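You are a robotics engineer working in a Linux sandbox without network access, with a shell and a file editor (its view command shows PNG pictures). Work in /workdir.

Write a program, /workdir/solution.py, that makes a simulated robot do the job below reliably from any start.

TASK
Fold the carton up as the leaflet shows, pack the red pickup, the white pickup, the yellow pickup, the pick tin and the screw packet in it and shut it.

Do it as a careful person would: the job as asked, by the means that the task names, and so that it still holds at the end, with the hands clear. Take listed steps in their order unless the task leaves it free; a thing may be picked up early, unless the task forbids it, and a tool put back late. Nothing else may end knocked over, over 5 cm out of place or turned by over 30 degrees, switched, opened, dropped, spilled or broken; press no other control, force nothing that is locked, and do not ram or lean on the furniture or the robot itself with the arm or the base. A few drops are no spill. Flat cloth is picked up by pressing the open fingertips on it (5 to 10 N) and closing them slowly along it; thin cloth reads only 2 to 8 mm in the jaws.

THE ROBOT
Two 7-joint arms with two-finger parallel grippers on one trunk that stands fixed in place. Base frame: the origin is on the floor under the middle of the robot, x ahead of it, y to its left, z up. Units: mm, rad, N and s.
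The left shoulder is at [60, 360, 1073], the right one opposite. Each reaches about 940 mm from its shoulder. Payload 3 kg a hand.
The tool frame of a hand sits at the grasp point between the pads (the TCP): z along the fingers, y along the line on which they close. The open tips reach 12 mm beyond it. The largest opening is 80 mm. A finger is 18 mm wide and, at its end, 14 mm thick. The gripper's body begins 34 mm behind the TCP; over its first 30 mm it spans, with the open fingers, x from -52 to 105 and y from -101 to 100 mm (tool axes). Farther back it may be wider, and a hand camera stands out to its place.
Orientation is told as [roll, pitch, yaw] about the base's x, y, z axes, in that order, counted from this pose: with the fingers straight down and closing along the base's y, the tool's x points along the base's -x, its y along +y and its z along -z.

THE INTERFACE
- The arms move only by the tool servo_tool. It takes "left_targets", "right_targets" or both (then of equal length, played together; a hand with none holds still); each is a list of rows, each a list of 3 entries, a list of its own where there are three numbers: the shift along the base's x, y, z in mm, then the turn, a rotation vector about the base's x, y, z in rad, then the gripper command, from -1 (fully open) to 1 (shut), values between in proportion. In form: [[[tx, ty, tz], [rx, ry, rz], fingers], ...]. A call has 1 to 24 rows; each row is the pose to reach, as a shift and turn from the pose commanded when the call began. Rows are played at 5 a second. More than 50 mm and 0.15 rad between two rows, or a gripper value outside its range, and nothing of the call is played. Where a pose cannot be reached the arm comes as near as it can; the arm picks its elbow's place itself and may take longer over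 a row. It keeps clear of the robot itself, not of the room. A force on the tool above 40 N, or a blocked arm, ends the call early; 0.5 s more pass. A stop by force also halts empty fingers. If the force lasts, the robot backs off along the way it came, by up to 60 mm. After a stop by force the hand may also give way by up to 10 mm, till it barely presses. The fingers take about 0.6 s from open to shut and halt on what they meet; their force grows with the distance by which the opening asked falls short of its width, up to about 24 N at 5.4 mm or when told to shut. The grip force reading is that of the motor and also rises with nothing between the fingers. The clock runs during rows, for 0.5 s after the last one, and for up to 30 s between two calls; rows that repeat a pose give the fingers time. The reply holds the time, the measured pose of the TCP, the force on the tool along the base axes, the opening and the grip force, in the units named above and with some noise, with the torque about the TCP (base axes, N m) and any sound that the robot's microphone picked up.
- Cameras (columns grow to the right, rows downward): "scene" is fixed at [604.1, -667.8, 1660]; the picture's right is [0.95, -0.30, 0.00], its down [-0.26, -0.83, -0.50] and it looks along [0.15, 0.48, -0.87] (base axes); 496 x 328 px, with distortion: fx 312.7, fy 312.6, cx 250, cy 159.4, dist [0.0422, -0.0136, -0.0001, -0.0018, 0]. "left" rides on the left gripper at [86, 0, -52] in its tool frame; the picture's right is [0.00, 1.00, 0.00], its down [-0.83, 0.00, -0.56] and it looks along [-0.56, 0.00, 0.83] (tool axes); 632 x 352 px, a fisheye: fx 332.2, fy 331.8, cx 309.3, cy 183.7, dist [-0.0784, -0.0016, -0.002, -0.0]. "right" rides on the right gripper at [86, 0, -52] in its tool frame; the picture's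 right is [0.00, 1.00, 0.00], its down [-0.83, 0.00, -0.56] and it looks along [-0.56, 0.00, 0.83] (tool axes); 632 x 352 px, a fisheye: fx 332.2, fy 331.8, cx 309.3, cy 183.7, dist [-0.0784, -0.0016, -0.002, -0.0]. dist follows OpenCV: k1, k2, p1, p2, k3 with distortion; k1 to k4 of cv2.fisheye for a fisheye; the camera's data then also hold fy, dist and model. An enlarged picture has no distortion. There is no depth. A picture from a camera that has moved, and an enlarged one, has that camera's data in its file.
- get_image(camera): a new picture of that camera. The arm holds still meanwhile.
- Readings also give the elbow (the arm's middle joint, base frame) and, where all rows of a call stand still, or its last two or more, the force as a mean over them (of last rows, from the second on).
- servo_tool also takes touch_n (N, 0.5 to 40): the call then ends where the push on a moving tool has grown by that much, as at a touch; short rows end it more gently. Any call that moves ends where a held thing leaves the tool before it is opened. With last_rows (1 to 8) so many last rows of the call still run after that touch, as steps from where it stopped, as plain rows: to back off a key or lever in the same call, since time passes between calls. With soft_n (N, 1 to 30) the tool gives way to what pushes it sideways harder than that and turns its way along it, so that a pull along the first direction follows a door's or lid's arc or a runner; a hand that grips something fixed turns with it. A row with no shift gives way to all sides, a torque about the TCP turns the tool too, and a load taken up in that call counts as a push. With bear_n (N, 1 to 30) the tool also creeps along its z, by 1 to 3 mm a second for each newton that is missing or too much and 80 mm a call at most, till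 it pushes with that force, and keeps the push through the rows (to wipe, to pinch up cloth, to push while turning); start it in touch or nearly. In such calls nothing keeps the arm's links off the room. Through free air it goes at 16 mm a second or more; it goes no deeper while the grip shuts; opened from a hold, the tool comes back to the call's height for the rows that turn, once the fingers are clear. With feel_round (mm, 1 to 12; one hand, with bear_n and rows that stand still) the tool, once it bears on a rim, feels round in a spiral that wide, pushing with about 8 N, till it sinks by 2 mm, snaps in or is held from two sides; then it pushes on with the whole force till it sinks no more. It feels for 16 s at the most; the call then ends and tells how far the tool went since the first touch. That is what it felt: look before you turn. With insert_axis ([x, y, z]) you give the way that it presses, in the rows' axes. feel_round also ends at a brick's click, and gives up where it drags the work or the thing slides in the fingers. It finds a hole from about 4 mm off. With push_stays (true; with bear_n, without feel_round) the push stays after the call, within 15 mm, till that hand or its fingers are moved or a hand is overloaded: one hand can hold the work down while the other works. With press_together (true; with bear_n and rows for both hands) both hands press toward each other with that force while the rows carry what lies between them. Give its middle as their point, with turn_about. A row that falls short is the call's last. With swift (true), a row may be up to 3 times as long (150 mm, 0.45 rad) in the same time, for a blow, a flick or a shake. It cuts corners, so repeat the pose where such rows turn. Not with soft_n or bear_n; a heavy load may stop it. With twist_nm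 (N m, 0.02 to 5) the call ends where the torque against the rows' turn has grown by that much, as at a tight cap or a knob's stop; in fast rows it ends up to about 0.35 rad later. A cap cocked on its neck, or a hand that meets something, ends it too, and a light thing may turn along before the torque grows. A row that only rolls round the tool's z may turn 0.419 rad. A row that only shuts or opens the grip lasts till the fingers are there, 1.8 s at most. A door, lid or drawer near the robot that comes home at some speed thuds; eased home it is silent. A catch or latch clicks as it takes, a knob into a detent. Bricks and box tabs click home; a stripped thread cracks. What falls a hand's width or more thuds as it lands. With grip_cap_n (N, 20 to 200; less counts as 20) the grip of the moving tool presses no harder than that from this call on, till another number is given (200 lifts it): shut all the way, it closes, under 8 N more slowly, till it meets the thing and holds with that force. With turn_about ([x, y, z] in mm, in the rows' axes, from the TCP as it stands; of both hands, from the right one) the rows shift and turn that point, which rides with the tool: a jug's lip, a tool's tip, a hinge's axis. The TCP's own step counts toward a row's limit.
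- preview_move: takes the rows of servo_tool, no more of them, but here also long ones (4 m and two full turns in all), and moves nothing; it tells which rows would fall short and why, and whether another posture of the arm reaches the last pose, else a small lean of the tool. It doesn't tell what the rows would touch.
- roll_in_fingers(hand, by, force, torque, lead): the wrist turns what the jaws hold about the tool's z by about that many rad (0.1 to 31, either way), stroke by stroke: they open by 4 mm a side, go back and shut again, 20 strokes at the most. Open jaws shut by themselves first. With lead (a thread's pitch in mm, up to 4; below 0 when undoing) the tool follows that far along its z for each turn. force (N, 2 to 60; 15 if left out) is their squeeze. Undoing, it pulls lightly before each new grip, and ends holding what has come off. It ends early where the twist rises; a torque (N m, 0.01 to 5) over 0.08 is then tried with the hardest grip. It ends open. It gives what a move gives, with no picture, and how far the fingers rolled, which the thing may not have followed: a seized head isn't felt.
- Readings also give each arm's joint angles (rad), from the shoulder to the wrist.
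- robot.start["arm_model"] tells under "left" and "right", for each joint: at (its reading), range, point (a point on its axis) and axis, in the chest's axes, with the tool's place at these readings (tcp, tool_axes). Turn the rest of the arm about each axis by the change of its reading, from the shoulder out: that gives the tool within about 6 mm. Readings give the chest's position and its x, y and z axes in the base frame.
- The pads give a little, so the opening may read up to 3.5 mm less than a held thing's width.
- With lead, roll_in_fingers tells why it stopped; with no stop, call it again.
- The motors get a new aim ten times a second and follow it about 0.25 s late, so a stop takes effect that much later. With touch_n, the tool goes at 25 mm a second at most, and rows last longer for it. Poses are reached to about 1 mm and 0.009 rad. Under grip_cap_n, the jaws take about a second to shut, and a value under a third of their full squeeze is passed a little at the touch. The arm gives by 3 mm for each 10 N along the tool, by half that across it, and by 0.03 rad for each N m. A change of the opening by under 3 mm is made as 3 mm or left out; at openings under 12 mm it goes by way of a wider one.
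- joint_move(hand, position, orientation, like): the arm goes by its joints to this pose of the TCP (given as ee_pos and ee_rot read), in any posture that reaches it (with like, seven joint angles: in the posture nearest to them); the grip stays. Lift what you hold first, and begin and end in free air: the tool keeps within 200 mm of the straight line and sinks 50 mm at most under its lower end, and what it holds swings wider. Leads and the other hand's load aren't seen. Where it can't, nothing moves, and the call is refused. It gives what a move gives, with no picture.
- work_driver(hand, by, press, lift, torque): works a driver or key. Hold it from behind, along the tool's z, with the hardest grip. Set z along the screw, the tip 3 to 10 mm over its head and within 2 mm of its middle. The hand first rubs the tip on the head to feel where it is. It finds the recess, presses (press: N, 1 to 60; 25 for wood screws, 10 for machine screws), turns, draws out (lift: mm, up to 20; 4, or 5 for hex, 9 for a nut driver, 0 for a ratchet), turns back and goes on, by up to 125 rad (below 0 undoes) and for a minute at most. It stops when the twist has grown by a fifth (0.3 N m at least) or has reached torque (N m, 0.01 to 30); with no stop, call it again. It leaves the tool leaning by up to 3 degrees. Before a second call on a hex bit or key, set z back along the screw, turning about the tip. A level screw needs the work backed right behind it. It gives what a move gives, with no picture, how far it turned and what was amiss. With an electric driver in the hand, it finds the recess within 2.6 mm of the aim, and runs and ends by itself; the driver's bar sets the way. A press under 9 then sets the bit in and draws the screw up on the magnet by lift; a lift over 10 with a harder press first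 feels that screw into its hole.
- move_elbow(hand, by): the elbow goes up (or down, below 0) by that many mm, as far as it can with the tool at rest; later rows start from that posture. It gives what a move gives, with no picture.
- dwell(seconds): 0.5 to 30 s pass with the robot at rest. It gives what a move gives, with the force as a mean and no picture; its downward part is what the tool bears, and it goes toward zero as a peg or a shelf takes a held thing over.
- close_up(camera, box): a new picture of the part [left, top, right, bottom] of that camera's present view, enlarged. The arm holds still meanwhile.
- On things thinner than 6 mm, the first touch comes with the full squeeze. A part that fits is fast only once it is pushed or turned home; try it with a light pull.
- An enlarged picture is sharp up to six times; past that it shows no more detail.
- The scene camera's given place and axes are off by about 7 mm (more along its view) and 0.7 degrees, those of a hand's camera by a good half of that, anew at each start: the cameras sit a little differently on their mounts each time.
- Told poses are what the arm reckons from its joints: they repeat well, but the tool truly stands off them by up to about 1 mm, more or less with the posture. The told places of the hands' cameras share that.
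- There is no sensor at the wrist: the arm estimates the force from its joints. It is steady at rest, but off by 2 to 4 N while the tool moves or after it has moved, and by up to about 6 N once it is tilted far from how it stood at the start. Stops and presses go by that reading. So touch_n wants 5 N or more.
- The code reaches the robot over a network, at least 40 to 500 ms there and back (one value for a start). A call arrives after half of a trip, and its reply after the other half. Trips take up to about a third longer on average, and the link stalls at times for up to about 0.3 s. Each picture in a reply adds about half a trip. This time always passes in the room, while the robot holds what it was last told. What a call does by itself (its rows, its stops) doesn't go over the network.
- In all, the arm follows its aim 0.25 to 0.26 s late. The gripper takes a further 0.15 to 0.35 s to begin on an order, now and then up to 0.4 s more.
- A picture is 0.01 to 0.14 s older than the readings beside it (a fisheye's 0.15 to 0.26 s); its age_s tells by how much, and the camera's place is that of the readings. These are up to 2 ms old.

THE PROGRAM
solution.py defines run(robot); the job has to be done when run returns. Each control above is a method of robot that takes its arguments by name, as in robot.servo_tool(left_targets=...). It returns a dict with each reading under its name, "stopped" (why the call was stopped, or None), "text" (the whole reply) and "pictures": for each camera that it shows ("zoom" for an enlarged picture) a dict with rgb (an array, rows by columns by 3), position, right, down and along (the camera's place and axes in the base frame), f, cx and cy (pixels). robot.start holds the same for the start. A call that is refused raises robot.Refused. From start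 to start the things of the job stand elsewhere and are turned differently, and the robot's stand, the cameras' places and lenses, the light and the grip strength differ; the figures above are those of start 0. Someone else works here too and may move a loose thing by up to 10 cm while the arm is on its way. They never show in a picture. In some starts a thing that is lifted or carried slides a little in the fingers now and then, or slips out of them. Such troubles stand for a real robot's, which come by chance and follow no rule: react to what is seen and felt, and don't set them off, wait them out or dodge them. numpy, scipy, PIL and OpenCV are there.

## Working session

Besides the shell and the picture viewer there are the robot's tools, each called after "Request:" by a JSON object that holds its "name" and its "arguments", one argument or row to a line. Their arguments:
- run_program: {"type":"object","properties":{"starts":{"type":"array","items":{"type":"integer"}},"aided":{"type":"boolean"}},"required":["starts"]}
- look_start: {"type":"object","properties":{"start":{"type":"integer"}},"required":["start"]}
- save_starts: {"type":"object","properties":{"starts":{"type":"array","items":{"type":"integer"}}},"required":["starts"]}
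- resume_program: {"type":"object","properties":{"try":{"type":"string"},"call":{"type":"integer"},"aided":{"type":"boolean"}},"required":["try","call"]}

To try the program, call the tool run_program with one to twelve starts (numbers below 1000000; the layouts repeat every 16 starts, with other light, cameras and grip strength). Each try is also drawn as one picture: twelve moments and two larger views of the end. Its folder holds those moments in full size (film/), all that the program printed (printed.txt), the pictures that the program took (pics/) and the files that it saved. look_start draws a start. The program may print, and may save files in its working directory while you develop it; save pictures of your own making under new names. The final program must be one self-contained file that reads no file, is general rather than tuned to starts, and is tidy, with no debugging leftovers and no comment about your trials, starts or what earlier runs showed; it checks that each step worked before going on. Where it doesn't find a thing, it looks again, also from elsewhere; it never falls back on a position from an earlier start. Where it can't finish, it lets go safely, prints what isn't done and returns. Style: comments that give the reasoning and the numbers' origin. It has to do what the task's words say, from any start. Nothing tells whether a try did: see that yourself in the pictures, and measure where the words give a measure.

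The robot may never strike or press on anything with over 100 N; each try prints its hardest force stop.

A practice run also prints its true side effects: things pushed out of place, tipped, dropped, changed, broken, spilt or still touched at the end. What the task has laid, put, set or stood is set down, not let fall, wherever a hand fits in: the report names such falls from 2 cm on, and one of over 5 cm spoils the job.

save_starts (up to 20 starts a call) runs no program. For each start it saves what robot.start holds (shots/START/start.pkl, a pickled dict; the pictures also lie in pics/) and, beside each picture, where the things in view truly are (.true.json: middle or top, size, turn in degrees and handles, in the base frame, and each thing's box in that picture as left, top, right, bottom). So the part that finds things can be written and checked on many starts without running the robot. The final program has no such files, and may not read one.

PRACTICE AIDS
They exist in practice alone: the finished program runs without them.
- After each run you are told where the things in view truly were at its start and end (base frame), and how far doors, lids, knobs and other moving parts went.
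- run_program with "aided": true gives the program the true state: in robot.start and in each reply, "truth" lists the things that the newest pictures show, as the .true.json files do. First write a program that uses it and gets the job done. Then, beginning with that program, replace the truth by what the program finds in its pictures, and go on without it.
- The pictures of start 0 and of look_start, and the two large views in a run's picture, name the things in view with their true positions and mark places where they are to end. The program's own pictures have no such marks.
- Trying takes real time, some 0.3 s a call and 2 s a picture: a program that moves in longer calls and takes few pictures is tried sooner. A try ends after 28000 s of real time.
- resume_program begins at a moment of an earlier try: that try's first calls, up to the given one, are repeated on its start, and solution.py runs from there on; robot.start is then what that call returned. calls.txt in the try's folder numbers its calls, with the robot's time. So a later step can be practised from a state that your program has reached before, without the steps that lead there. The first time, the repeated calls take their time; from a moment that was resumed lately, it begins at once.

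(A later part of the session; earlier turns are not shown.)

Request:
{"name": "run_program", "arguments": {
  "starts": [66,67,68,69,74,76,77,78]
}}

```text
start 66: the program ran to its end; ended at 1028 s after 524 calls; force stops 0; side effects: none; picture: runs/107_start66/film.png
truly, at the start (base frame, mm): carton middle [692.0, -174.0, 741.0], turned -158.0 degrees; red pickup middle [610.0, 201.0, 758.0], turned 90.0 degrees; carton inside top [692.0, -175.0, 743.0], turned -158.0 degrees; white pickup middle [668.0, 205.0, 758.0], turned 81.0 degrees; yellow pickup middle [727.0, 209.0, 758.0], turned 88.0 degrees; pick tin middle [797.0, 158.0, 757.0], turned 96.0 degrees; screw packet middle [803.0, 238.0, 757.0], turned 80.0 degrees; carton right front ear middle [546.0, -111.0, 741.0], turned to -0.0 degrees (shut 90.0, open 0.0); carton right side middle [589.0, -215.0, 741.0], turned to 0.0 degrees (shut 90.0, open 0.0); carton front wall middle [650.0, -71.0, 741.0], turned to -0.0 degrees (shut 90.0, open 0.0); carton wall top middle [639.0, -45.0, 741.0], turned to -0.0 degrees (shut 90.0, open 0.0); carton inner wall middle [629.0, -19.0, 741.0], turned to -0.0 degrees (shut 90.0, open 0.0); carton right back ear middle [630.0, -318.0, 741.0], turned to 0.0 degrees (shut 90.0, open 0.0); carton left front ear middle [752.0, -28.0, 741.0], turned to -0.0 degrees (shut 90.0, open 0.0); carton back wall middle [733.0, -277.0, 741.0], turned to -0.0 degrees (shut 90.0, open 0.0); grey t-shirt middle [715.0, 456.0, 781.0], its own corners (two of the hem, then the upper outer ends) [[579.0, 500.0, 742.0], [715.0, 474.0, 741.0], [629.0, 379.0, 743.0], [645.0, 534.0, 741.0]], the middle of its top edge [854.0, 447.0, 749.0], 13% lying open
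truly, at the end (base frame, mm): carton middle [625.0, -131.0, 741.0], turned 179.0 degrees; red pickup middle [579.0, -106.0, 752.0], turned 89.0 degrees; carton inside top [625.0, -132.0, 743.0], turned 179.0 degrees; white pickup middle [620.0, -102.0, 752.0], turned 89.0 degrees; yellow pickup middle [660.0, -106.0, 752.0], turned 89.0 degrees; pick tin middle [651.0, -179.0, 751.0], turned 136.0 degrees; screw packet middle [583.0, -175.0, 751.0], turned 88.0 degrees; carton lid flap middle [622.0, -393.0, 879.0], turned to 57.9 degrees (shut 90.0, open 0.0); carton right lid wing middle [543.0, -317.0, 832.0], turned to 97.9 degrees (shut 90.0, open 0.0); carton lid middle [623.0, -326.0, 814.0], turned to -0.8 degrees (shut 90.0, open 0.0); packing board middle [715.0, 204.0, 744.0], turned 86.0 degrees; carton wall top middle [625.0, -47.0, 790.0], turned to 91.3 degrees (shut 90.0, open 0.0); carton right front ear middle [568.0, -47.0, 766.0], turned to 89.6 degrees (shut 90.0, open 0.0); carton left lid wing middle [702.0, -319.0, 832.0], turned to 97.0 degrees (shut 90.0, open 0.0); carton front wall middle [625.0, -44.0, 766.0], turned to 89.4 degrees (shut 90.0, open 0.0); carton inner wall middle [625.0, -51.0, 766.0], turned to 87.8 degrees (shut 90.0, open 0.0)
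truly, parts that move: carton right front ear turns from 90 (shut) to 0 (open) degrees: -0 at the start, -5.7 to 127.1 on the way, 89.6 at the end; carton right side turns from 90 (shut) to 0 (open) degrees: 0 at the start, 0 to 139.2 on the way, 89.5 at the end; carton front wall turns from 90 (shut) to 0 (open) degrees: -0 at the start, -0.9 to 94 on the way, 89.4 at the end; carton wall top turns from 90 (shut) to 0 (open) degrees: -0 at the start, -0.6 to 98.9 on the way, 91.3 at the end; carton inner wall turns from 90 (shut) to 0 (open) degrees: -0 at the start, -0 to 107.6 on the way, 87.8 at the end; carton right back ear turns from 90 (shut) to 0 (open) degrees: 0 at the start, -5.9 to 162.4 on the way, 94 at the end; carton left front ear turns from 90 (shut) to 0 (open) degrees: -0 at the start, -16.2 to 124.7 on the way, 89.6 at the end; carton back wall turns from 90 (shut) to 0 (open) degrees: -0 at the start, -0.8 to 34.5 on the way, 34.3 at the end
Trouble with packing the red pickup: it is not in the fingers.
The carton is folded, packed and shut.

start 67: the program ran to its end; ended at 1059 s after 528 calls; force stops 0; side effects: none; picture: runs/107_start67/film.png
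truly, at the start (base frame, mm): carton middle [742.0, -175.0, 741.0], turned 173.0 degrees; red pickup middle [619.0, 231.0, 758.0], turned 77.0 degrees; carton inside top [742.0, -177.0, 743.0], turned 173.0 degrees; white pickup middle [677.0, 221.0, 758.0], turned 68.0 degrees; yellow pickup middle [734.0, 211.0, 758.0], turned 75.0 degrees; pick tin middle [791.0, 145.0, 757.0], turned 83.0 degrees; screw packet middle [815.0, 221.0, 757.0], turned 67.0 degrees; carton right back ear middle [618.0, -271.0, 741.0], turned to 0.0 degrees (shut 90.0, open 0.0); carton right side middle [632.0, -161.0, 741.0], turned to 0.0 degrees (shut 90.0, open 0.0); carton back wall middle [728.0, -285.0, 741.0], turned to -0.0 degrees (shut 90.0, open 0.0); carton right lid wing middle [614.0, -381.0, 741.0], turned to 0.0 degrees (shut 90.0, open 0.0); carton right front ear middle [646.0, -49.0, 741.0], turned to -0.0 degrees (shut 90.0, open 0.0); carton lid middle [714.0, -390.0, 741.0], turned to 0.0 degrees (shut 90.0, open 0.0); carton front wall middle [756.0, -64.0, 741.0], turned to -0.0 degrees (shut 90.0, open 0.0); packing board middle [722.0, 209.0, 744.0], turned 73.0 degrees; carton left back ear middle [838.0, -299.0, 741.0], turned to 0.0 degrees (shut 90.0, open 0.0)
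truly, at the end (base frame, mm): carton middle [629.0, -130.0, 741.0], turned 180.0 degrees; red pickup middle [584.0, -104.0, 752.0], turned 90.0 degrees; carton inside top [629.0, -132.0, 743.0], turned 180.0 degrees; white pickup middle [623.0, -100.0, 752.0], turned 91.0 degrees; yellow pickup middle [664.0, -104.0, 752.0], turned 90.0 degrees; pick tin middle [655.0, -178.0, 751.0], turned 122.0 degrees; screw packet middle [589.0, -174.0, 751.0], turned 90.0 degrees; packing board middle [722.0, 209.0, 744.0], turned 73.0 degrees; carton wall top middle [629.0, -46.0, 791.0], turned to 89.7 degrees (shut 90.0, open 0.0); carton right front ear middle [571.0, -47.0, 766.0], turned to 89.6 degrees (shut 90.0, open 0.0); carton front wall middle [629.0, -43.0, 766.0], turned to 89.4 degrees (shut 90.0, open 0.0); carton inner wall middle [629.0, -50.0, 766.0], turned to 89.5 degrees (shut 90.0, open 0.0); grey t-shirt middle [715.0, 456.0, 781.0], its own corners (two of the hem, then the upper outer ends) [[579.0, 500.0, 742.0], [715.0, 474.0, 741.0], [629.0, 379.0, 743.0], [645.0, 534.0, 741.0]], the middle of its top edge [854.0, 447.0, 749.0], 13% lying open; carton right side middle [542.0, -130.0, 766.0], turned to 89.4 degrees (shut 90.0, open 0.0); carton right lid wing middle [549.0, -134.0, 770.0], turned to 97.1 degrees (shut 90.0, open 0.0); carton lid middle [629.0, -137.0, 789.0], turned to 93.3 degrees (shut 90.0, open 0.0)
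truly, parts that move: carton right back ear turns from 90 (shut) to 0 (open) degrees: 0 at the start, -8.4 to 163.4 on the way, 89.5 at the end; carton right side turns from 90 (shut) to 0 (open) degrees: 0 at the start, 0 to 140.9 on the way, 89.4 at the end; carton back wall turns from 90 (shut) to 0 (open) degrees: -0 at the start, -0.6 to 90.7 on the way, 87.5 at the end; carton right lid wing turns from 90 (shut) to 0 (open) degrees: 0 at the start, -1.3 to 170.8 on the way, 97.1 at the end; carton right front ear turns from 90 (shut) to 0 (open) degrees: -0 at the start, -8.3 to 126.1 on the way, 89.6 at the end; carton lid turns from 90 (shut) to 0 (open) degrees: 0 at the start, -3 to 93.3 on the way, 93.3 at the end; carton front wall turns from 90 (shut) to 0 (open) degrees: -0 at the start, -1.1 to 93.8 on the way, 89.4 at the end; carton left back ear turns from 90 (shut) to 0 (open) degrees: 0 at the start, -16.9 to 162.7 on the way, 89.5 at the end
The carton is folded, packed and shut.

start 68: the program ran to its end; ended at 1216 s after 528 calls; force stops 0; side effects: none; picture: runs/107_start68/film.png
truly, at the start (base frame, mm): carton middle [731.0, -166.0, 741.0], turned -164.0 degrees; red pickup middle [822.0, 235.0, 758.0], turned -70.0 degrees; carton inside top [732.0, -168.0, 743.0], turned -164.0 degrees; white pickup middle [768.0, 211.0, 758.0], turned -79.0 degrees; yellow pickup middle [714.0, 188.0, 758.0], turned -72.0 degrees; pick tin middle [631.0, 212.0, 757.0], turned -64.0 degrees; screw packet middle [652.0, 135.0, 757.0], turned -80.0 degrees; carton right front ear middle [593.0, -89.0, 741.0], turned to -0.0 degrees (shut 90.0, open 0.0); carton right side middle [625.0, -197.0, 741.0], turned to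 0.0 degrees (shut 90.0, open 0.0); carton front wall middle [700.0, -59.0, 741.0], turned to -0.0 degrees (shut 90.0, open 0.0); carton wall top middle [692.0, -32.0, 741.0], turned to -0.0 degrees (shut 90.0, open 0.0); carton inner wall middle [684.0, -6.0, 741.0], turned to 0.0 degrees (shut 90.0, open 0.0); carton right back ear middle [656.0, -303.0, 741.0], turned to 0.0 degrees (shut 90.0, open 0.0); carton back wall middle [763.0, -273.0, 741.0], turned to -0.0 degrees (shut 90.0, open 0.0); carton left front ear middle [806.0, -27.0, 741.0], turned to -0.0 degrees (shut 90.0, open 0.0); carton left side middle [838.0, -135.0, 741.0], turned to 0.0 degrees (shut 90.0, open 0.0)
truly, at the end (base frame, mm): carton middle [626.0, -127.0, 741.0], turned -180.0 degrees; red pickup middle [584.0, -100.0, 752.0], turned -89.0 degrees; carton inside top [626.0, -128.0, 743.0], turned -180.0 degrees; white pickup middle [625.0, -96.0, 752.0], turned -90.0 degrees; yellow pickup middle [665.0, -99.0, 752.0], turned -90.0 degrees; pick tin middle [654.0, -173.0, 751.0], turned -24.0 degrees; screw packet middle [587.0, -169.0, 751.0], turned -90.0 degrees; packing board middle [723.0, 197.0, 744.0], turned -74.0 degrees; carton wall top middle [626.0, -43.0, 791.0], turned to 90.5 degrees (shut 90.0, open 0.0); carton front wall middle [626.0, -40.0, 766.0], turned to 89.4 degrees (shut 90.0, open 0.0); carton inner wall middle [626.0, -47.0, 766.0], turned to 88.7 degrees (shut 90.0, open 0.0); grey t-shirt middle [715.0, 456.0, 781.0], its own corners (two of the hem, then the upper outer ends) [[579.0, 500.0, 742.0], [715.0, 474.0, 741.0], [629.0, 379.0, 743.0], [645.0, 534.0, 741.0]], the middle of its top edge [854.0, 447.0, 749.0], 13% lying open; carton right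 side middle [540.0, -127.0, 766.0], turned to 90.3 degrees (shut 90.0, open 0.0); carton right lid wing middle [546.0, -131.0, 771.0], turned to 97.5 degrees (shut 90.0, open 0.0); carton lid middle [626.0, -134.0, 790.0], turned to 92.8 degrees (shut 90.0, open 0.0); carton right back ear middle [568.0, -210.0, 766.0], turned to 89.5 degrees (shut 90.0, open 0.0)
truly, parts that move: carton right front ear turns from 90 (shut) to 0 (open) degrees: -0 at the start, -5.2 to 127.8 on the way, 89.6 at the end; carton right side turns from 90 (shut) to 0 (open) degrees: 0 at the start, 0 to 138.8 on the way, 90.3 at the end; carton front wall turns from 90 (shut) to 0 (open) degrees: -0 at the start, -0.3 to 93.6 on the way, 89.4 at the end; carton wall top turns from 90 (shut) to 0 (open) degrees: -0 at the start, -0.5 to 98.7 on the way, 90.5 at the end; carton inner wall turns from 90 (shut) to 0 (open) degrees: 0 at the start, 0 to 107.1 on the way, 88.7 at the end; carton right back ear turns from 90 (shut) to 0 (open) degrees: 0 at the start, -5.3 to 163.7 on the way, 89.5 at the end; carton back wall turns from 90 (shut) to 0 (open) degrees: -0 at the start, -0.5 to 90.7 on the way, 87.5 at the end; carton left front ear turns from 90 (shut) to 0 (open) degrees: -0 at the start, -15.9 to 129.1 on the way, 89.6 at the end
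The carton is folded, packed and shut.

start 69: the program ran to its end; ended at 1275 s after 609 calls; force stops 0; side effects: none; picture: runs/107_start69/film.png
truly, at the start (base frame, mm): carton middle [711.0, -220.0, 741.0], turned 172.0 degrees; red pickup middle [826.0, 85.0, 758.0], turned -105.0 degrees; carton inside top [711.0, -221.0, 743.0], turned 172.0 degrees; white pickup middle [769.0, 97.0, 758.0], turned -114.0 degrees; yellow pickup middle [711.0, 108.0, 758.0], turned -107.0 degrees; pick tin middle [656.0, 176.0, 757.0], turned -99.0 degrees; screw packet middle [630.0, 100.0, 757.0], turned -115.0 degrees; carton right back ear middle [585.0, -314.0, 741.0], turned to 0.0 degrees (shut 90.0, open 0.0); carton right side middle [601.0, -204.0, 741.0], turned to 0.0 degrees (shut 90.0, open 0.0); carton back wall middle [695.0, -330.0, 741.0], turned to -0.0 degrees (shut 90.0, open 0.0); carton right lid wing middle [580.0, -424.0, 741.0], turned to 0.0 degrees (shut 90.0, open 0.0); carton right front ear middle [617.0, -93.0, 741.0], turned to -0.0 degrees (shut 90.0, open 0.0); grey t-shirt middle [715.0, 356.0, 781.0], its own corners (two of the hem, then the upper outer ends) [[579.0, 400.0, 742.0], [715.0, 374.0, 741.0], [629.0, 279.0, 743.0], [645.0, 434.0, 741.0]], the middle of its top edge [854.0, 347.0, 749.0], 13% lying open; carton lid middle [680.0, -435.0, 741.0], turned to 0.0 degrees (shut 90.0, open 0.0); carton front wall middle [727.0, -110.0, 741.0], turned to -0.0 degrees (shut 90.0, open 0.0); carton wall top middle [731.0, -82.0, 741.0], turned to -0.0 degrees (shut 90.0, open 0.0)
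truly, at the end (base frame, mm): carton middle [631.0, -129.0, 741.0], turned 180.0 degrees; red pickup middle [583.0, -101.0, 752.0], turned -90.0 degrees; carton inside top [631.0, -131.0, 743.0], turned 180.0 degrees; white pickup middle [623.0, -98.0, 752.0], turned -90.0 degrees; yellow pickup middle [663.0, -101.0, 752.0], turned -90.0 degrees; pick tin middle [653.0, -176.0, 751.0], turned -59.0 degrees; screw packet middle [591.0, -171.0, 751.0], turned -89.0 degrees; grey t-shirt middle [715.0, 356.0, 781.0], its own corners (two of the hem, then the upper outer ends) [[579.0, 400.0, 742.0], [715.0, 374.0, 741.0], [629.0, 279.0, 743.0], [645.0, 434.0, 741.0]], the middle of its top edge [854.0, 347.0, 749.0], 13% lying open; carton wall top middle [631.0, -46.0, 791.0], turned to 89.5 degrees (shut 90.0, open 0.0); packing board middle [724.0, 110.0, 744.0], turned -109.0 degrees; carton front wall middle [631.0, -43.0, 766.0], turned to 89.4 degrees (shut 90.0, open 0.0); carton inner wall middle [631.0, -50.0, 766.0], turned to 89.7 degrees (shut 90.0, open 0.0); carton right side middle [544.0, -129.0, 766.0], turned to 89.6 degrees (shut 90.0, open 0.0); carton right lid wing middle [551.0, -133.0, 771.0], turned to 97.1 degrees (shut 90.0, open 0.0); carton lid middle [631.0, -136.0, 790.0], turned to 92.8 degrees (shut 90.0, open 0.0); carton right back ear middle [571.0, -213.0, 766.0], turned to 89.4 degrees (shut 90.0, open 0.0)
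truly, parts that move: carton right back ear turns from 90 (shut) to 0 (open) degrees: 0 at the start, -7.5 to 164.7 on the way, 89.4 at the end; carton right side turns from 90 (shut) to 0 (open) degrees: 0 at the start, 0 to 140.3 on the way, 89.6 at the end; carton back wall turns from 90 (shut) to 0 (open) degrees: -0 at the start, -0.8 to 90.7 on the way, 87.5 at the end; carton right lid wing turns from 90 (shut) to 0 (open) degrees: 0 at the start, 0 to 170.1 on the way, 97.1 at the end; carton right front ear turns from 90 (shut) to 0 (open) degrees: -0 at the start, -7.3 to 129.2 on the way, 89.6 at the end; carton lid turns from 90 (shut) to 0 (open) degrees: 0 at the start, -3.1 to 92.8 on the way, 92.8 at the end; carton front wall turns from 90 (shut) to 0 (open) degrees: -0 at the start, -0.3 to 93.5 on the way, 89.4 at the end; carton wall top turns from 90 (shut) to 0 (open) degrees: -0 at the start, -0.6 to 98.8 on the way, 89.5 at the end
Trouble with packing the yellow pickup: it found no room in the tray.
Trouble with packing the white pickup: it slipped out of the fingers.
The carton is folded, packed and shut.

start 74: the program ran to its end; ended at 1143 s after 569 calls; force stops 1, the hardest at 40 N; side effects: none; picture: runs/107_start74/film.png
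truly, at the start (base frame, mm): carton middle [724.0, -227.0, 741.0], turned 170.0 degrees; red pickup middle [694.0, 89.0, 758.0], turned 105.0 degrees; carton inside top [724.0, -229.0, 743.0], turned 170.0 degrees; white pickup middle [749.0, 108.0, 758.0], turned 96.0 degrees; yellow pickup middle [805.0, 126.0, 758.0], turned 103.0 degrees; pick tin middle [886.0, 95.0, 757.0], turned 111.0 degrees; screw packet middle [871.0, 173.0, 757.0], turned 95.0 degrees; carton right side middle [615.0, -207.0, 741.0], turned to 0.0 degrees (shut 90.0, open 0.0); grey t-shirt middle [715.0, 356.0, 781.0], its own corners (two of the hem, then the upper outer ends) [[579.0, 400.0, 742.0], [715.0, 374.0, 741.0], [629.0, 279.0, 743.0], [645.0, 434.0, 741.0]], the middle of its top edge [854.0, 347.0, 749.0], 13% lying open; carton right front ear middle [635.0, -97.0, 741.0], turned to -0.0 degrees (shut 90.0, open 0.0); carton right back ear middle [595.0, -316.0, 741.0], turned to 0.0 degrees (shut 90.0, open 0.0); packing board middle [795.0, 118.0, 744.0], turned 101.0 degrees; carton right lid wing middle [584.0, -426.0, 741.0], turned to 0.0 degrees (shut 90.0, open 0.0); carton front wall middle [744.0, -118.0, 741.0], turned to -0.0 degrees (shut 90.0, open 0.0); carton back wall middle [704.0, -337.0, 741.0], turned to -0.0 degrees (shut 90.0, open 0.0); carton wall top middle [749.0, -91.0, 741.0], turned to -0.0 degrees (shut 90.0, open 0.0)
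truly, at the end (base frame, mm): carton middle [627.0, -129.0, 741.0], turned -180.0 degrees; red pickup middle [582.0, -101.0, 752.0], turned 90.0 degrees; carton inside top [627.0, -131.0, 743.0], turned -180.0 degrees; white pickup middle [623.0, -98.0, 752.0], turned 89.0 degrees; yellow pickup middle [663.0, -101.0, 752.0], turned 90.0 degrees; pick tin middle [656.0, -175.0, 751.0], turned 151.0 degrees; screw packet middle [588.0, -171.0, 751.0], turned 93.0 degrees; grey t-shirt middle [715.0, 356.0, 781.0], its own corners (two of the hem, then the upper outer ends) [[579.0, 400.0, 742.0], [715.0, 374.0, 741.0], [629.0, 279.0, 743.0], [645.0, 434.0, 741.0]], the middle of its top edge [854.0, 347.0, 749.0], 13% lying open; carton wall top middle [627.0, -46.0, 791.0], turned to 89.9 degrees (shut 90.0, open 0.0); carton front wall middle [627.0, -42.0, 766.0], turned to 89.4 degrees (shut 90.0, open 0.0); carton inner wall middle [627.0, -50.0, 766.0], turned to 89.3 degrees (shut 90.0, open 0.0); carton lid flap middle [627.0, -54.0, 768.0], turned to 86.4 degrees (shut 90.0, open 0.0); packing board middle [795.0, 118.0, 744.0], turned 101.0 degrees; carton right side middle [540.0, -129.0, 766.0], turned to 89.3 degrees (shut 90.0, open 0.0); carton right lid wing middle [548.0, -133.0, 770.0], turned to 97.5 degrees (shut 90.0, open 0.0); carton lid middle [627.0, -136.0, 789.0], turned to 93.2 degrees (shut 90.0, open 0.0)
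truly, parts that move: carton right side turns from 90 (shut) to 0 (open) degrees: 0 at the start, 0 to 140.5 on the way, 89.3 at the end; carton right front ear turns from 90 (shut) to 0 (open) degrees: -0 at the start, -7.6 to 128.4 on the way, 89.6 at the end; carton right back ear turns from 90 (shut) to 0 (open) degrees: 0 at the start, -7.8 to 162.6 on the way, 89.4 at the end; carton right lid wing turns from 90 (shut) to 0 (open) degrees: 0 at the start, 0 to 170.7 on the way, 97.5 at the end; carton front wall turns from 90 (shut) to 0 (open) degrees: -0 at the start, -1 to 94.2 on the way, 89.4 at the end; carton back wall turns from 90 (shut) to 0 (open) degrees: -0 at the start, -0.2 to 90.6 on the way, 87.5 at the end; carton wall top turns from 90 (shut) to 0 (open) degrees: -0 at the start, -0.6 to 98.6 on the way, 89.9 at the end; carton left side turns from 90 (shut) to 0 (open) degrees: 0 at the start, -0.1 to 144.1 on the way, 91 at the end
Trouble with packing the screw packet: stopped in row 13 (left hand): the force on the tool passed its limit at 40 N.
The carton is folded, packed and shut.

start 76: the program ran to its end; ended at 1173 s after 592 calls; force stops 0; side effects: none; picture: runs/107_start76/film.png
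truly, at the start (base frame, mm): carton middle [715.0, -216.0, 741.0], turned -178.0 degrees; red pickup middle [678.0, 94.0, 758.0], turned 94.0 degrees; carton inside top [715.0, -218.0, 743.0], turned -178.0 degrees; white pickup middle [736.0, 102.0, 758.0], turned 85.0 degrees; yellow pickup middle [794.0, 109.0, 758.0], turned 92.0 degrees; pick tin middle [868.0, 63.0, 757.0], turned 100.0 degrees; screw packet middle [868.0, 143.0, 757.0], turned 84.0 degrees; carton right side middle [604.0, -219.0, 741.0], turned to 0.0 degrees (shut 90.0, open 0.0); carton right back ear middle [608.0, -330.0, 741.0], turned to 0.0 degrees (shut 90.0, open 0.0); grey t-shirt middle [715.0, 356.0, 781.0], its own corners (two of the hem, then the upper outer ends) [[579.0, 400.0, 742.0], [715.0, 374.0, 741.0], [629.0, 279.0, 743.0], [645.0, 434.0, 741.0]], the middle of its top edge [854.0, 347.0, 749.0], 13% lying open; carton back wall middle [719.0, -327.0, 741.0], turned to -0.0 degrees (shut 90.0, open 0.0); carton right front ear middle [601.0, -107.0, 741.0], turned to -0.0 degrees (shut 90.0, open 0.0); carton right lid wing middle [621.0, -440.0, 741.0], turned to 0.0 degrees (shut 90.0, open 0.0); carton front wall middle [712.0, -105.0, 741.0], turned to -0.0 degrees (shut 90.0, open 0.0); carton lid middle [722.0, -433.0, 741.0], turned to 0.0 degrees (shut 90.0, open 0.0); carton wall top middle [711.0, -77.0, 741.0], turned to -0.0 degrees (shut 90.0, open 0.0)
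truly, at the end (base frame, mm): carton middle [626.0, -131.0, 741.0], turned 180.0 degrees; red pickup middle [583.0, -102.0, 752.0], turned 90.0 degrees; carton inside top [626.0, -132.0, 743.0], turned 180.0 degrees; white pickup middle [622.0, -101.0, 752.0], turned 89.0 degrees; yellow pickup middle [663.0, -103.0, 752.0], turned 90.0 degrees; pick tin middle [652.0, -176.0, 751.0], turned 140.0 degrees; screw packet middle [586.0, -174.0, 751.0], turned 88.0 degrees; grey t-shirt middle [715.0, 356.0, 781.0], its own corners (two of the hem, then the upper outer ends) [[579.0, 400.0, 742.0], [715.0, 374.0, 741.0], [629.0, 279.0, 743.0], [645.0, 434.0, 741.0]], the middle of its top edge [854.0, 347.0, 749.0], 13% lying open; carton wall top middle [626.0, -47.0, 791.0], turned to 89.9 degrees (shut 90.0, open 0.0); carton front wall middle [626.0, -44.0, 766.0], turned to 89.4 degrees (shut 90.0, open 0.0); carton inner wall middle [626.0, -51.0, 766.0], turned to 89.3 degrees (shut 90.0, open 0.0); packing board middle [782.0, 104.0, 744.0], turned 90.0 degrees; carton right side middle [539.0, -130.0, 766.0], turned to 89.4 degrees (shut 90.0, open 0.0); carton right lid wing middle [546.0, -135.0, 770.0], turned to 97.4 degrees (shut 90.0, open 0.0); carton lid middle [626.0, -138.0, 789.0], turned to 93.6 degrees (shut 90.0, open 0.0); carton right back ear middle [566.0, -214.0, 766.0], turned to 89.4 degrees (shut 90.0, open 0.0)
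truly, parts that move: carton right side turns from 90 (shut) to 0 (open) degrees: 0 at the start, 0 to 140.4 on the way, 89.4 at the end; carton right back ear turns from 90 (shut) to 0 (open) degrees: 0 at the start, -7.6 to 163.7 on the way, 89.4 at the end; carton back wall turns from 90 (shut) to 0 (open) degrees: -0 at the start, -0.4 to 90.7 on the way, 87.5 at the end; carton right front ear turns from 90 (shut) to 0 (open) degrees: -0 at the start, -7.5 to 124.3 on the way, 89.6 at the end; carton right lid wing turns from 90 (shut) to 0 (open) degrees: 0 at the start, 0 to 171 on the way, 97.4 at the end; carton front wall turns from 90 (shut) to 0 (open) degrees: -0 at the start, -0.8 to 93.6 on the way, 89.4 at the end; carton lid turns from 90 (shut) to 0 (open) degrees: 0 at the start, -3 to 93.6 on the way, 93.6 at the end; carton wall top turns from 90 (shut) to 0 (open) degrees: -0 at the start, -0.5 to 98.8 on the way, 89.9 at the end
Trouble with packing the red pickup: it slipped out of the fingers.
The carton is folded, packed and shut.

start 77: the program ran to its end; ended at 1023 s after 532 calls; force stops 0; side effects: none; picture: runs/107_start77/film.png
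truly, at the start (base frame, mm): carton middle [736.0, -213.0, 741.0], turned 170.0 degrees; red pickup middle [832.0, 117.0, 758.0], turned -81.0 degrees; carton inside top [736.0, -214.0, 743.0], turned 170.0 degrees; white pickup middle [775.0, 104.0, 758.0], turned -90.0 degrees; yellow pickup middle [717.0, 91.0, 758.0], turned -83.0 degrees; pick tin middle [640.0, 131.0, 757.0], turned -75.0 degrees; screw packet middle [647.0, 51.0, 757.0], turned -91.0 degrees; carton right side middle [627.0, -194.0, 741.0], turned to 0.0 degrees (shut 90.0, open 0.0); carton right back ear middle [608.0, -303.0, 741.0], turned to 0.0 degrees (shut 90.0, open 0.0); grey t-shirt middle [715.0, 356.0, 781.0], its own corners (two of the hem, then the upper outer ends) [[579.0, 400.0, 742.0], [715.0, 374.0, 741.0], [629.0, 279.0, 743.0], [645.0, 434.0, 741.0]], the middle of its top edge [854.0, 347.0, 749.0], 13% lying open; carton right front ear middle [646.0, -83.0, 741.0], turned to -0.0 degrees (shut 90.0, open 0.0); carton right lid wing middle [599.0, -413.0, 741.0], turned to 0.0 degrees (shut 90.0, open 0.0); carton back wall middle [717.0, -322.0, 741.0], turned to -0.0 degrees (shut 90.0, open 0.0); packing board middle [728.0, 98.0, 744.0], turned -85.0 degrees; carton lid middle [699.0, -427.0, 741.0], turned to 0.0 degrees (shut 90.0, open 0.0); carton front wall middle [755.0, -103.0, 741.0], turned to -0.0 degrees (shut 90.0, open 0.0)
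truly, at the end (base frame, mm): carton middle [625.0, -127.0, 741.0], turned -180.0 degrees; red pickup middle [584.0, -100.0, 752.0], turned -90.0 degrees; carton inside top [625.0, -129.0, 743.0], turned -180.0 degrees; white pickup middle [622.0, -96.0, 752.0], turned -90.0 degrees; yellow pickup middle [664.0, -100.0, 752.0], turned -90.0 degrees; pick tin middle [655.0, -173.0, 751.0], turned -35.0 degrees; screw packet middle [586.0, -175.0, 751.0], turned -90.0 degrees; grey t-shirt middle [715.0, 356.0, 781.0], its own corners (two of the hem, then the upper outer ends) [[579.0, 400.0, 742.0], [715.0, 374.0, 741.0], [629.0, 279.0, 743.0], [645.0, 434.0, 741.0]], the middle of its top edge [854.0, 347.0, 749.0], 13% lying open; carton wall top middle [625.0, -44.0, 791.0], turned to 90.4 degrees (shut 90.0, open 0.0); packing board middle [728.0, 98.0, 744.0], turned -85.0 degrees; carton front wall middle [625.0, -40.0, 766.0], turned to 89.4 degrees (shut 90.0, open 0.0); carton inner wall middle [625.0, -47.0, 766.0], turned to 88.7 degrees (shut 90.0, open 0.0); carton lid flap middle [625.0, -52.0, 768.0], turned to 86.2 degrees (shut 90.0, open 0.0); carton right side middle [539.0, -128.0, 766.0], turned to 90.9 degrees (shut 90.0, open 0.0); carton right lid wing middle [546.0, -132.0, 770.0], turned to 97.5 degrees (shut 90.0, open 0.0); carton lid middle [625.0, -134.0, 789.0], turned to 93.5 degrees (shut 90.0, open 0.0)
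truly, parts that move: carton right side turns from 90 (shut) to 0 (open) degrees: 0 at the start, 0 to 140.4 on the way, 90.9 at the end; carton right back ear turns from 90 (shut) to 0 (open) degrees: 0 at the start, -7.7 to 163.1 on the way, 89.5 at the end; carton right front ear turns from 90 (shut) to 0 (open) degrees: -0 at the start, -7.6 to 123.1 on the way, 89.6 at the end; carton right lid wing turns from 90 (shut) to 0 (open) degrees: 0 at the start, 0 to 170.8 on the way, 97.5 at the end; carton back wall turns from 90 (shut) to 0 (open) degrees: -0 at the start, -0.3 to 90.7 on the way, 87.5 at the end; carton lid turns from 90 (shut) to 0 (open) degrees: 0 at the start, -2.9 to 93.5 on the way, 93.5 at the end; carton front wall turns from 90 (shut) to 0 (open) degrees: -0 at the start, -0.3 to 93.9 on the way, 89.4 at the end; carton left side turns from 90 (shut) to 0 (open) degrees: 0 at the start, -0.1 to 144.4 on the way, 91 at the end
The carton is folded, packed and shut.

start 78: the program ran to its end; ended at 1093 s after 540 calls; force stops 0; side effects: none; picture: runs/107_start78/film.png
truly, at the start (base frame, mm): carton middle [752.0, -220.0, 741.0], turned -179.0 degrees; red pickup middle [594.0, 105.0, 758.0], turned 90.0 degrees; carton inside top [752.0, -222.0, 743.0], turned -179.0 degrees; white pickup middle [653.0, 109.0, 758.0], turned 81.0 degrees; yellow pickup middle [711.0, 113.0, 758.0], turned 88.0 degrees; pick tin middle [782.0, 62.0, 757.0], turned 96.0 degrees; screw packet middle [787.0, 142.0, 757.0], turned 80.0 degrees; packing board middle [700.0, 108.0, 744.0], turned 86.0 degrees; grey t-shirt middle [715.0, 356.0, 781.0], its own corners (two of the hem, then the upper outer ends) [[579.0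, 400.0, 742.0], [715.0, 374.0, 741.0], [629.0, 279.0, 743.0], [645.0, 434.0, 741.0]], the middle of its top edge [854.0, 347.0, 749.0], 13% lying open; carton right side middle [641.0, -223.0, 741.0], turned to 0.0 degrees (shut 90.0, open 0.0); carton right back ear middle [644.0, -333.0, 741.0], turned to 0.0 degrees (shut 90.0, open 0.0); carton right front ear middle [638.0, -110.0, 741.0], turned to -0.0 degrees (shut 90.0, open 0.0); carton inner wall middle [748.0, -53.0, 741.0], turned to 0.0 degrees (shut 90.0, open 0.0); carton right lid wing middle [657.0, -443.0, 741.0], turned to 0.0 degrees (shut 90.0, open 0.0); carton back wall middle [755.0, -331.0, 741.0], turned to -0.0 degrees (shut 90.0, open 0.0); carton wall top middle [749.0, -81.0, 741.0], turned to -0.0 degrees (shut 90.0, open 0.0)
truly, at the end (base frame, mm): carton middle [633.0, -128.0, 741.0], turned -179.0 degrees; red pickup middle [587.0, -100.0, 752.0], turned 91.0 degrees; carton inside top [633.0, -129.0, 743.0], turned -179.0 degrees; white pickup middle [631.0, -97.0, 752.0], turned 90.0 degrees; yellow pickup middle [669.0, -98.0, 752.0], turned 90.0 degrees; pick tin middle [658.0, -174.0, 751.0], turned 137.0 degrees; screw packet middle [593.0, -170.0, 751.0], turned 90.0 degrees; packing board middle [700.0, 108.0, 744.0], turned 86.0 degrees; grey t-shirt middle [715.0, 356.0, 781.0], its own corners (two of the hem, then the upper outer ends) [[579.0, 400.0, 742.0], [715.0, 374.0, 741.0], [629.0, 279.0, 743.0], [645.0, 434.0, 741.0]], the middle of its top edge [854.0, 347.0, 749.0], 13% lying open; carton wall top middle [632.0, -44.0, 791.0], turned to 87.3 degrees (shut 90.0, open 0.0); carton right front ear middle [575.0, -45.0, 766.0], turned to 89.6 degrees (shut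 90.0, open 0.0); carton front wall middle [632.0, -41.0, 766.0], turned to 89.4 degrees (shut 90.0, open 0.0); carton inner wall middle [632.0, -48.0, 767.0], turned to 91.9 degrees (shut 90.0, open 0.0); carton right side middle [546.0, -128.0, 766.0], turned to 89.4 degrees (shut 90.0, open 0.0); carton right lid wing middle [553.0, -132.0, 770.0], turned to 96.9 degrees (shut 90.0, open 0.0); carton lid middle [633.0, -135.0, 789.0], turned to 93.5 degrees (shut 90.0, open 0.0)
truly, parts that move: carton right side turns from 90 (shut) to 0 (open) degrees: 0 at the start, 0 to 139.6 on the way, 89.4 at the end; carton right back ear turns from 90 (shut) to 0 (open) degrees: 0 at the start, -6.6 to 163.8 on the way, 89.5 at the end; carton right front ear turns from 90 (shut) to 0 (open) degrees: -0 at the start, -8.5 to 129.7 on the way, 89.6 at the end; carton inner wall turns from 90 (shut) to 0 (open) degrees: 0 at the start, 0 to 109.9 on the way, 91.9 at the end; carton right lid wing turns from 90 (shut) to 0 (open) degrees: 0 at the start, 0 to 170.4 on the way, 96.9 at the end; carton back wall turns from 90 (shut) to 0 (open) degrees: -0 at the start, -2.8 to 90.6 on the way, 87.5 at the end; carton wall top turns from 90 (shut) to 0 (open) degrees: -0 at the start, -0.5 to 98.4 on the way, 87.3 at the end; carton front wall turns from 90 (shut) to 0 (open) degrees: -0 at the start, -0.7 to 94.7 on the way, 89.4 at the end
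The carton is folded, packed and shut.
```

```bash
cd /workdir
cat src/i_shut.py; ls runs/107_start66/pics/*.png | xargs -n1 basename | tail -14 | tr '\n' ' '; tail -12 runs/107_start66/calls.txt
```

```text
class Closer(Packer):
    """The last steps of the leaflet: the lid comes over, its wings go inside the sides and its flap inside the front.

    `gape` is how far the lid still stands off level.
    """

    FORK = 76           # the right hand's opening; it never changes in touch with the lid, which would walk the box

    def against_lid(self, back, lid, s, x, yaw, lean):
        """The right hand with the tip of one finger on the lid's outer face."""
        axes, inside = self.axes(yaw, 0, lean), self.carton.axes @ along(back + lid + 90)
        corners = np.array([axes @ vec(i, self.FORK / 2 + j, TIP) for i in (-HALF_FINGER, HALF_FINGER)
                            for j in (0, FINGER)])
        touching = corners.mean(0) + inside * ((corners @ inside).max() - corners.mean(0) @ inside)
        return self.on_lid(back, lid, s, x, -CARD / 2) - touching, axes, self.FORK

    def astride(self, gape, gap=1.5):
        """The right hand with one finger on the lid, and one as a stop behind the back wall, `gap` from it.

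        The first keeps to one spot of the lid, since it would drag the box along sooner than slide.
        """
        spot = self.on_lid(90, 90 - gape, 70, 0, -CARD / 2)
        span = self.in_tray(spot)[1] + HALF + CARD / 2 + gap
        axes = self.axes(0, 0, -math.degrees(math.acos(span / self.FORK)))
        return spot - axes @ vec(0, self.FORK / 2, TIP), axes, self.FORK

    def against_flap(self, gape, flap, r, push):
        """The left hand with its fingertips on the flap's outer face, r from its crease."""
        axes, way = self.axes(-90, 0, 20), 180 - gape + flap
        from_crease = r * along(way) - CARD / 2 * along(way + 90) - EY * push
        tip = self.on_lid(88, 92 - gape, LID) + self.carton.axes @ from_crease
        return tip - axes @ vec(-HALF_FINGER, 0, TIP), axes, OPEN

    def gape(self):
        return 180 - self.carton['back'] - self.carton['lid']

    def steady_box(self):
        """The left hand bears on the front wall's outer edge, so that the box neither slides nor tips."""
        axes = self.axes(-90, 0, 28)
        tcp = self.carton.place(0, HALF, WALL + CARD) - axes[:, 2] * TIP
        self.hands.travel(LEFT, tcp + UP * 12, axes, OPEN, self.height(110))
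        if not self.hands.go(LEFT, to(tcp - UP * 12, mm=1.5), touch_n=6):
            raise Trouble('the front wall was not felt')
        self.hands.go(LEFT, to(self.hands.tcp[LEFT] - UP * 5, mm=2))
        self.report('steady', LEFT, K)

    def bring_lid_over(self):
        """Both fingers raise the lid near its end. Then the hand turns about one, till the other is behind the wall."""
        back, lid = self.carton['back'] - 4, self.carton['lid']
        tcp, axes, _ = self.against_lid(back, lid, 142, -45, 90, -48)
        self.hands.travel(RIGHT, tcp - axes[:, 2] * 50, axes, self.FORK, self.height(260))
        self.hands.go(RIGHT, to(tcp, mm=15), *[to(*self.against_lid(*k, 142, -45, 90, -48), mm=12)
                                               for k in np.linspace((back, lid), (88, 22), 7)])
        self.report('raised', RIGHT, K)
        self.hands.go(RIGHT, *[to(*self.against_lid(88, 22 + 4 * t, 142, -45 * (1 - t), 90 * (1 - t), -48), mm=12)
                               for t in np.linspace(0, 1, 7)],
                      *[to(*self.against_lid(89, 26 + 14 * t, 142 - 72 * t, 0, 0, -48 - 3 * t), mm=8)
                        for t in np.linspace(0, 1, 5)], to(*self.astride(47), mm=2.5, deg=2.3))

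    def bring_lid_over_again(self):
        """A lid that has been down is creased and no longer raises the back wall, so the lower finger does that."""
        tcp, axes, _ = self.astride(47)
        behind = self.carton.axes @ vec(0, -100, -14)
        self.hands.travel(RIGHT, tcp + behind, axes, self.FORK, self.height(260))
        self.hands.go(RIGHT, to(tcp + self.carton.axes @ vec(0, -14, -14), mm=6), to(tcp, mm=3))

    def tuck_flap(self):
        """With the lid low, the left hand bends the flap past square, and follows it down behind the front wall."""
        self.hands.go(RIGHT, *[to(*self.astride(gape), mm=3, deg=2.3) for gape in (40, 34, 28, 22)])
        self.report('22', RIGHT, K)
        self.hands.travel(LEFT, *self.against_flap(22, 56, 32, -20), self.height(90))
        self.hands.go(LEFT, *[to(*self.against_flap(22, flap, 32, push), mm=3)
                              for flap, push in ((56, 0), (72, 2), (88, 4), (103, 6))])
        self.report('bent', LEFT, K)
        stages = (17, 101, 33), (13, 98, 24), (10, 92, 17)
        self.hands.together({RIGHT: [to(*self.astride(gape - 1.5), mm=2, deg=1.7) for gape, *_ in stages],
                             LEFT: [to(*self.against_flap(*k, 6), mm=2) for k in stages]})
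        self.report('in', RIGHT, K)
        tcp = self.hands.tcp[LEFT]
        self.hands.go(LEFT, to(tcp + self.carton.axes @ vec(0, 25, 4), mm=3),
                      to(tcp + self.carton.axes @ vec(0, 75, 24)))
        self.report('left off', RIGHT, K)

    def close_lid(self, _):
        gape = self.gape()
        if gape > 50:
            self.steady_box()
            if self.carton['lid'] < 20:
                self.bring_lid_over()
            else:
                self.bring_lid_over_again()
            self.report('47', RIGHT, K)
            self.lift_off(LEFT, 8)
            self.hands.go(LEFT, to(self.carton.place(0, 150, 90), self.axes(-90, 0, 20)))
        else:       # it has stuck part way
            tcp, axes, _ = self.astride(gape + 6, 3)
            self.hands.travel(RIGHT, tcp - axes[:, 2] * 40, axes, self.FORK, self.height(200))
            self.hands.go(RIGHT, to(tcp, mm=5))
        if gape > 11:       # under that, the flap's end is below the wall's top
            self.tuck_flap()
        self.hands.go(RIGHT, *[to(*self.astride(*k), mm=2, deg=1.7) for k in ((4, 1.5), (0, 2), (-2.5, 3))], to(wait=1))
        self.report('home', RIGHT, K)
        tcp = self.hands.tcp[RIGHT]
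        self.hands.go(RIGHT, to(tcp + self.carton.axes @ vec(0, -5, 10), mm=2),
                      to(tcp + self.carton.axes @ vec(0, -15, 70), mm=10))
        self.report('off', RIGHT, K)

    def is_shut(self):
        """Seen from the side, a lid that stands off shows against the mat. It may have sprung back to any angle."""
        self.park(LEFT)
        view = self.view_from(RIGHT, self.carton.place(-70, -20, 260), self.axes(0), over=260)
        fits = []
        for back, lid in ((88, 92), (70, 62), (52, 49), (35, 0)):       # from shut to wide open
            expected = self.carton.changed({'back': back, 'lid': lid})
            moved, _ = search_carton(view, expected, np.arange(-30, 31, 3), 120)
            fits += [self.interpret([view], carton, {'lid': (-4, 96)}, ['back']) for carton in (expected, moved)]
        carton, share = max(fits, key=lambda fit: fit[1])
        if share < 0.5:
            raise Trouble('the carton does not look as it should')
        self.carton = carton
        self.peek(view, share)  # DEV
        return self.gape() < 3.5 and share > 0.7        # a shut box shows nearly all of its plain outline

    def shut(self):
        self.achieve('shutting the lid', self.is_shut, self.close_lid)
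        self.park(RIGHT)
K = ('back', 'lid', 'flap', ('wing', NEAR), ('wing', FAR))  # DEV
536_right.png 540_left.png 543_right.png 546_left.png 549_right.png 552_left.png 555_right.png 558_left.png 561_right.png 565_left.png 568_right.png 571_left.png 574_right.png 578_right.png 513 1005.2 s get_image
514 1007.2 s servo_tool
515 1008.3 s servo_tool
516 1008.4 s get_image
517 1009.8 s servo_tool
518 1010.8 s servo_tool
519 1010.9 s get_image
520 1014.8 s servo_tool
521 1018.2 s servo_tool
522 1019.3 s servo_tool
523 1019.4 s get_image
524 1028.0 s servo_tool
```

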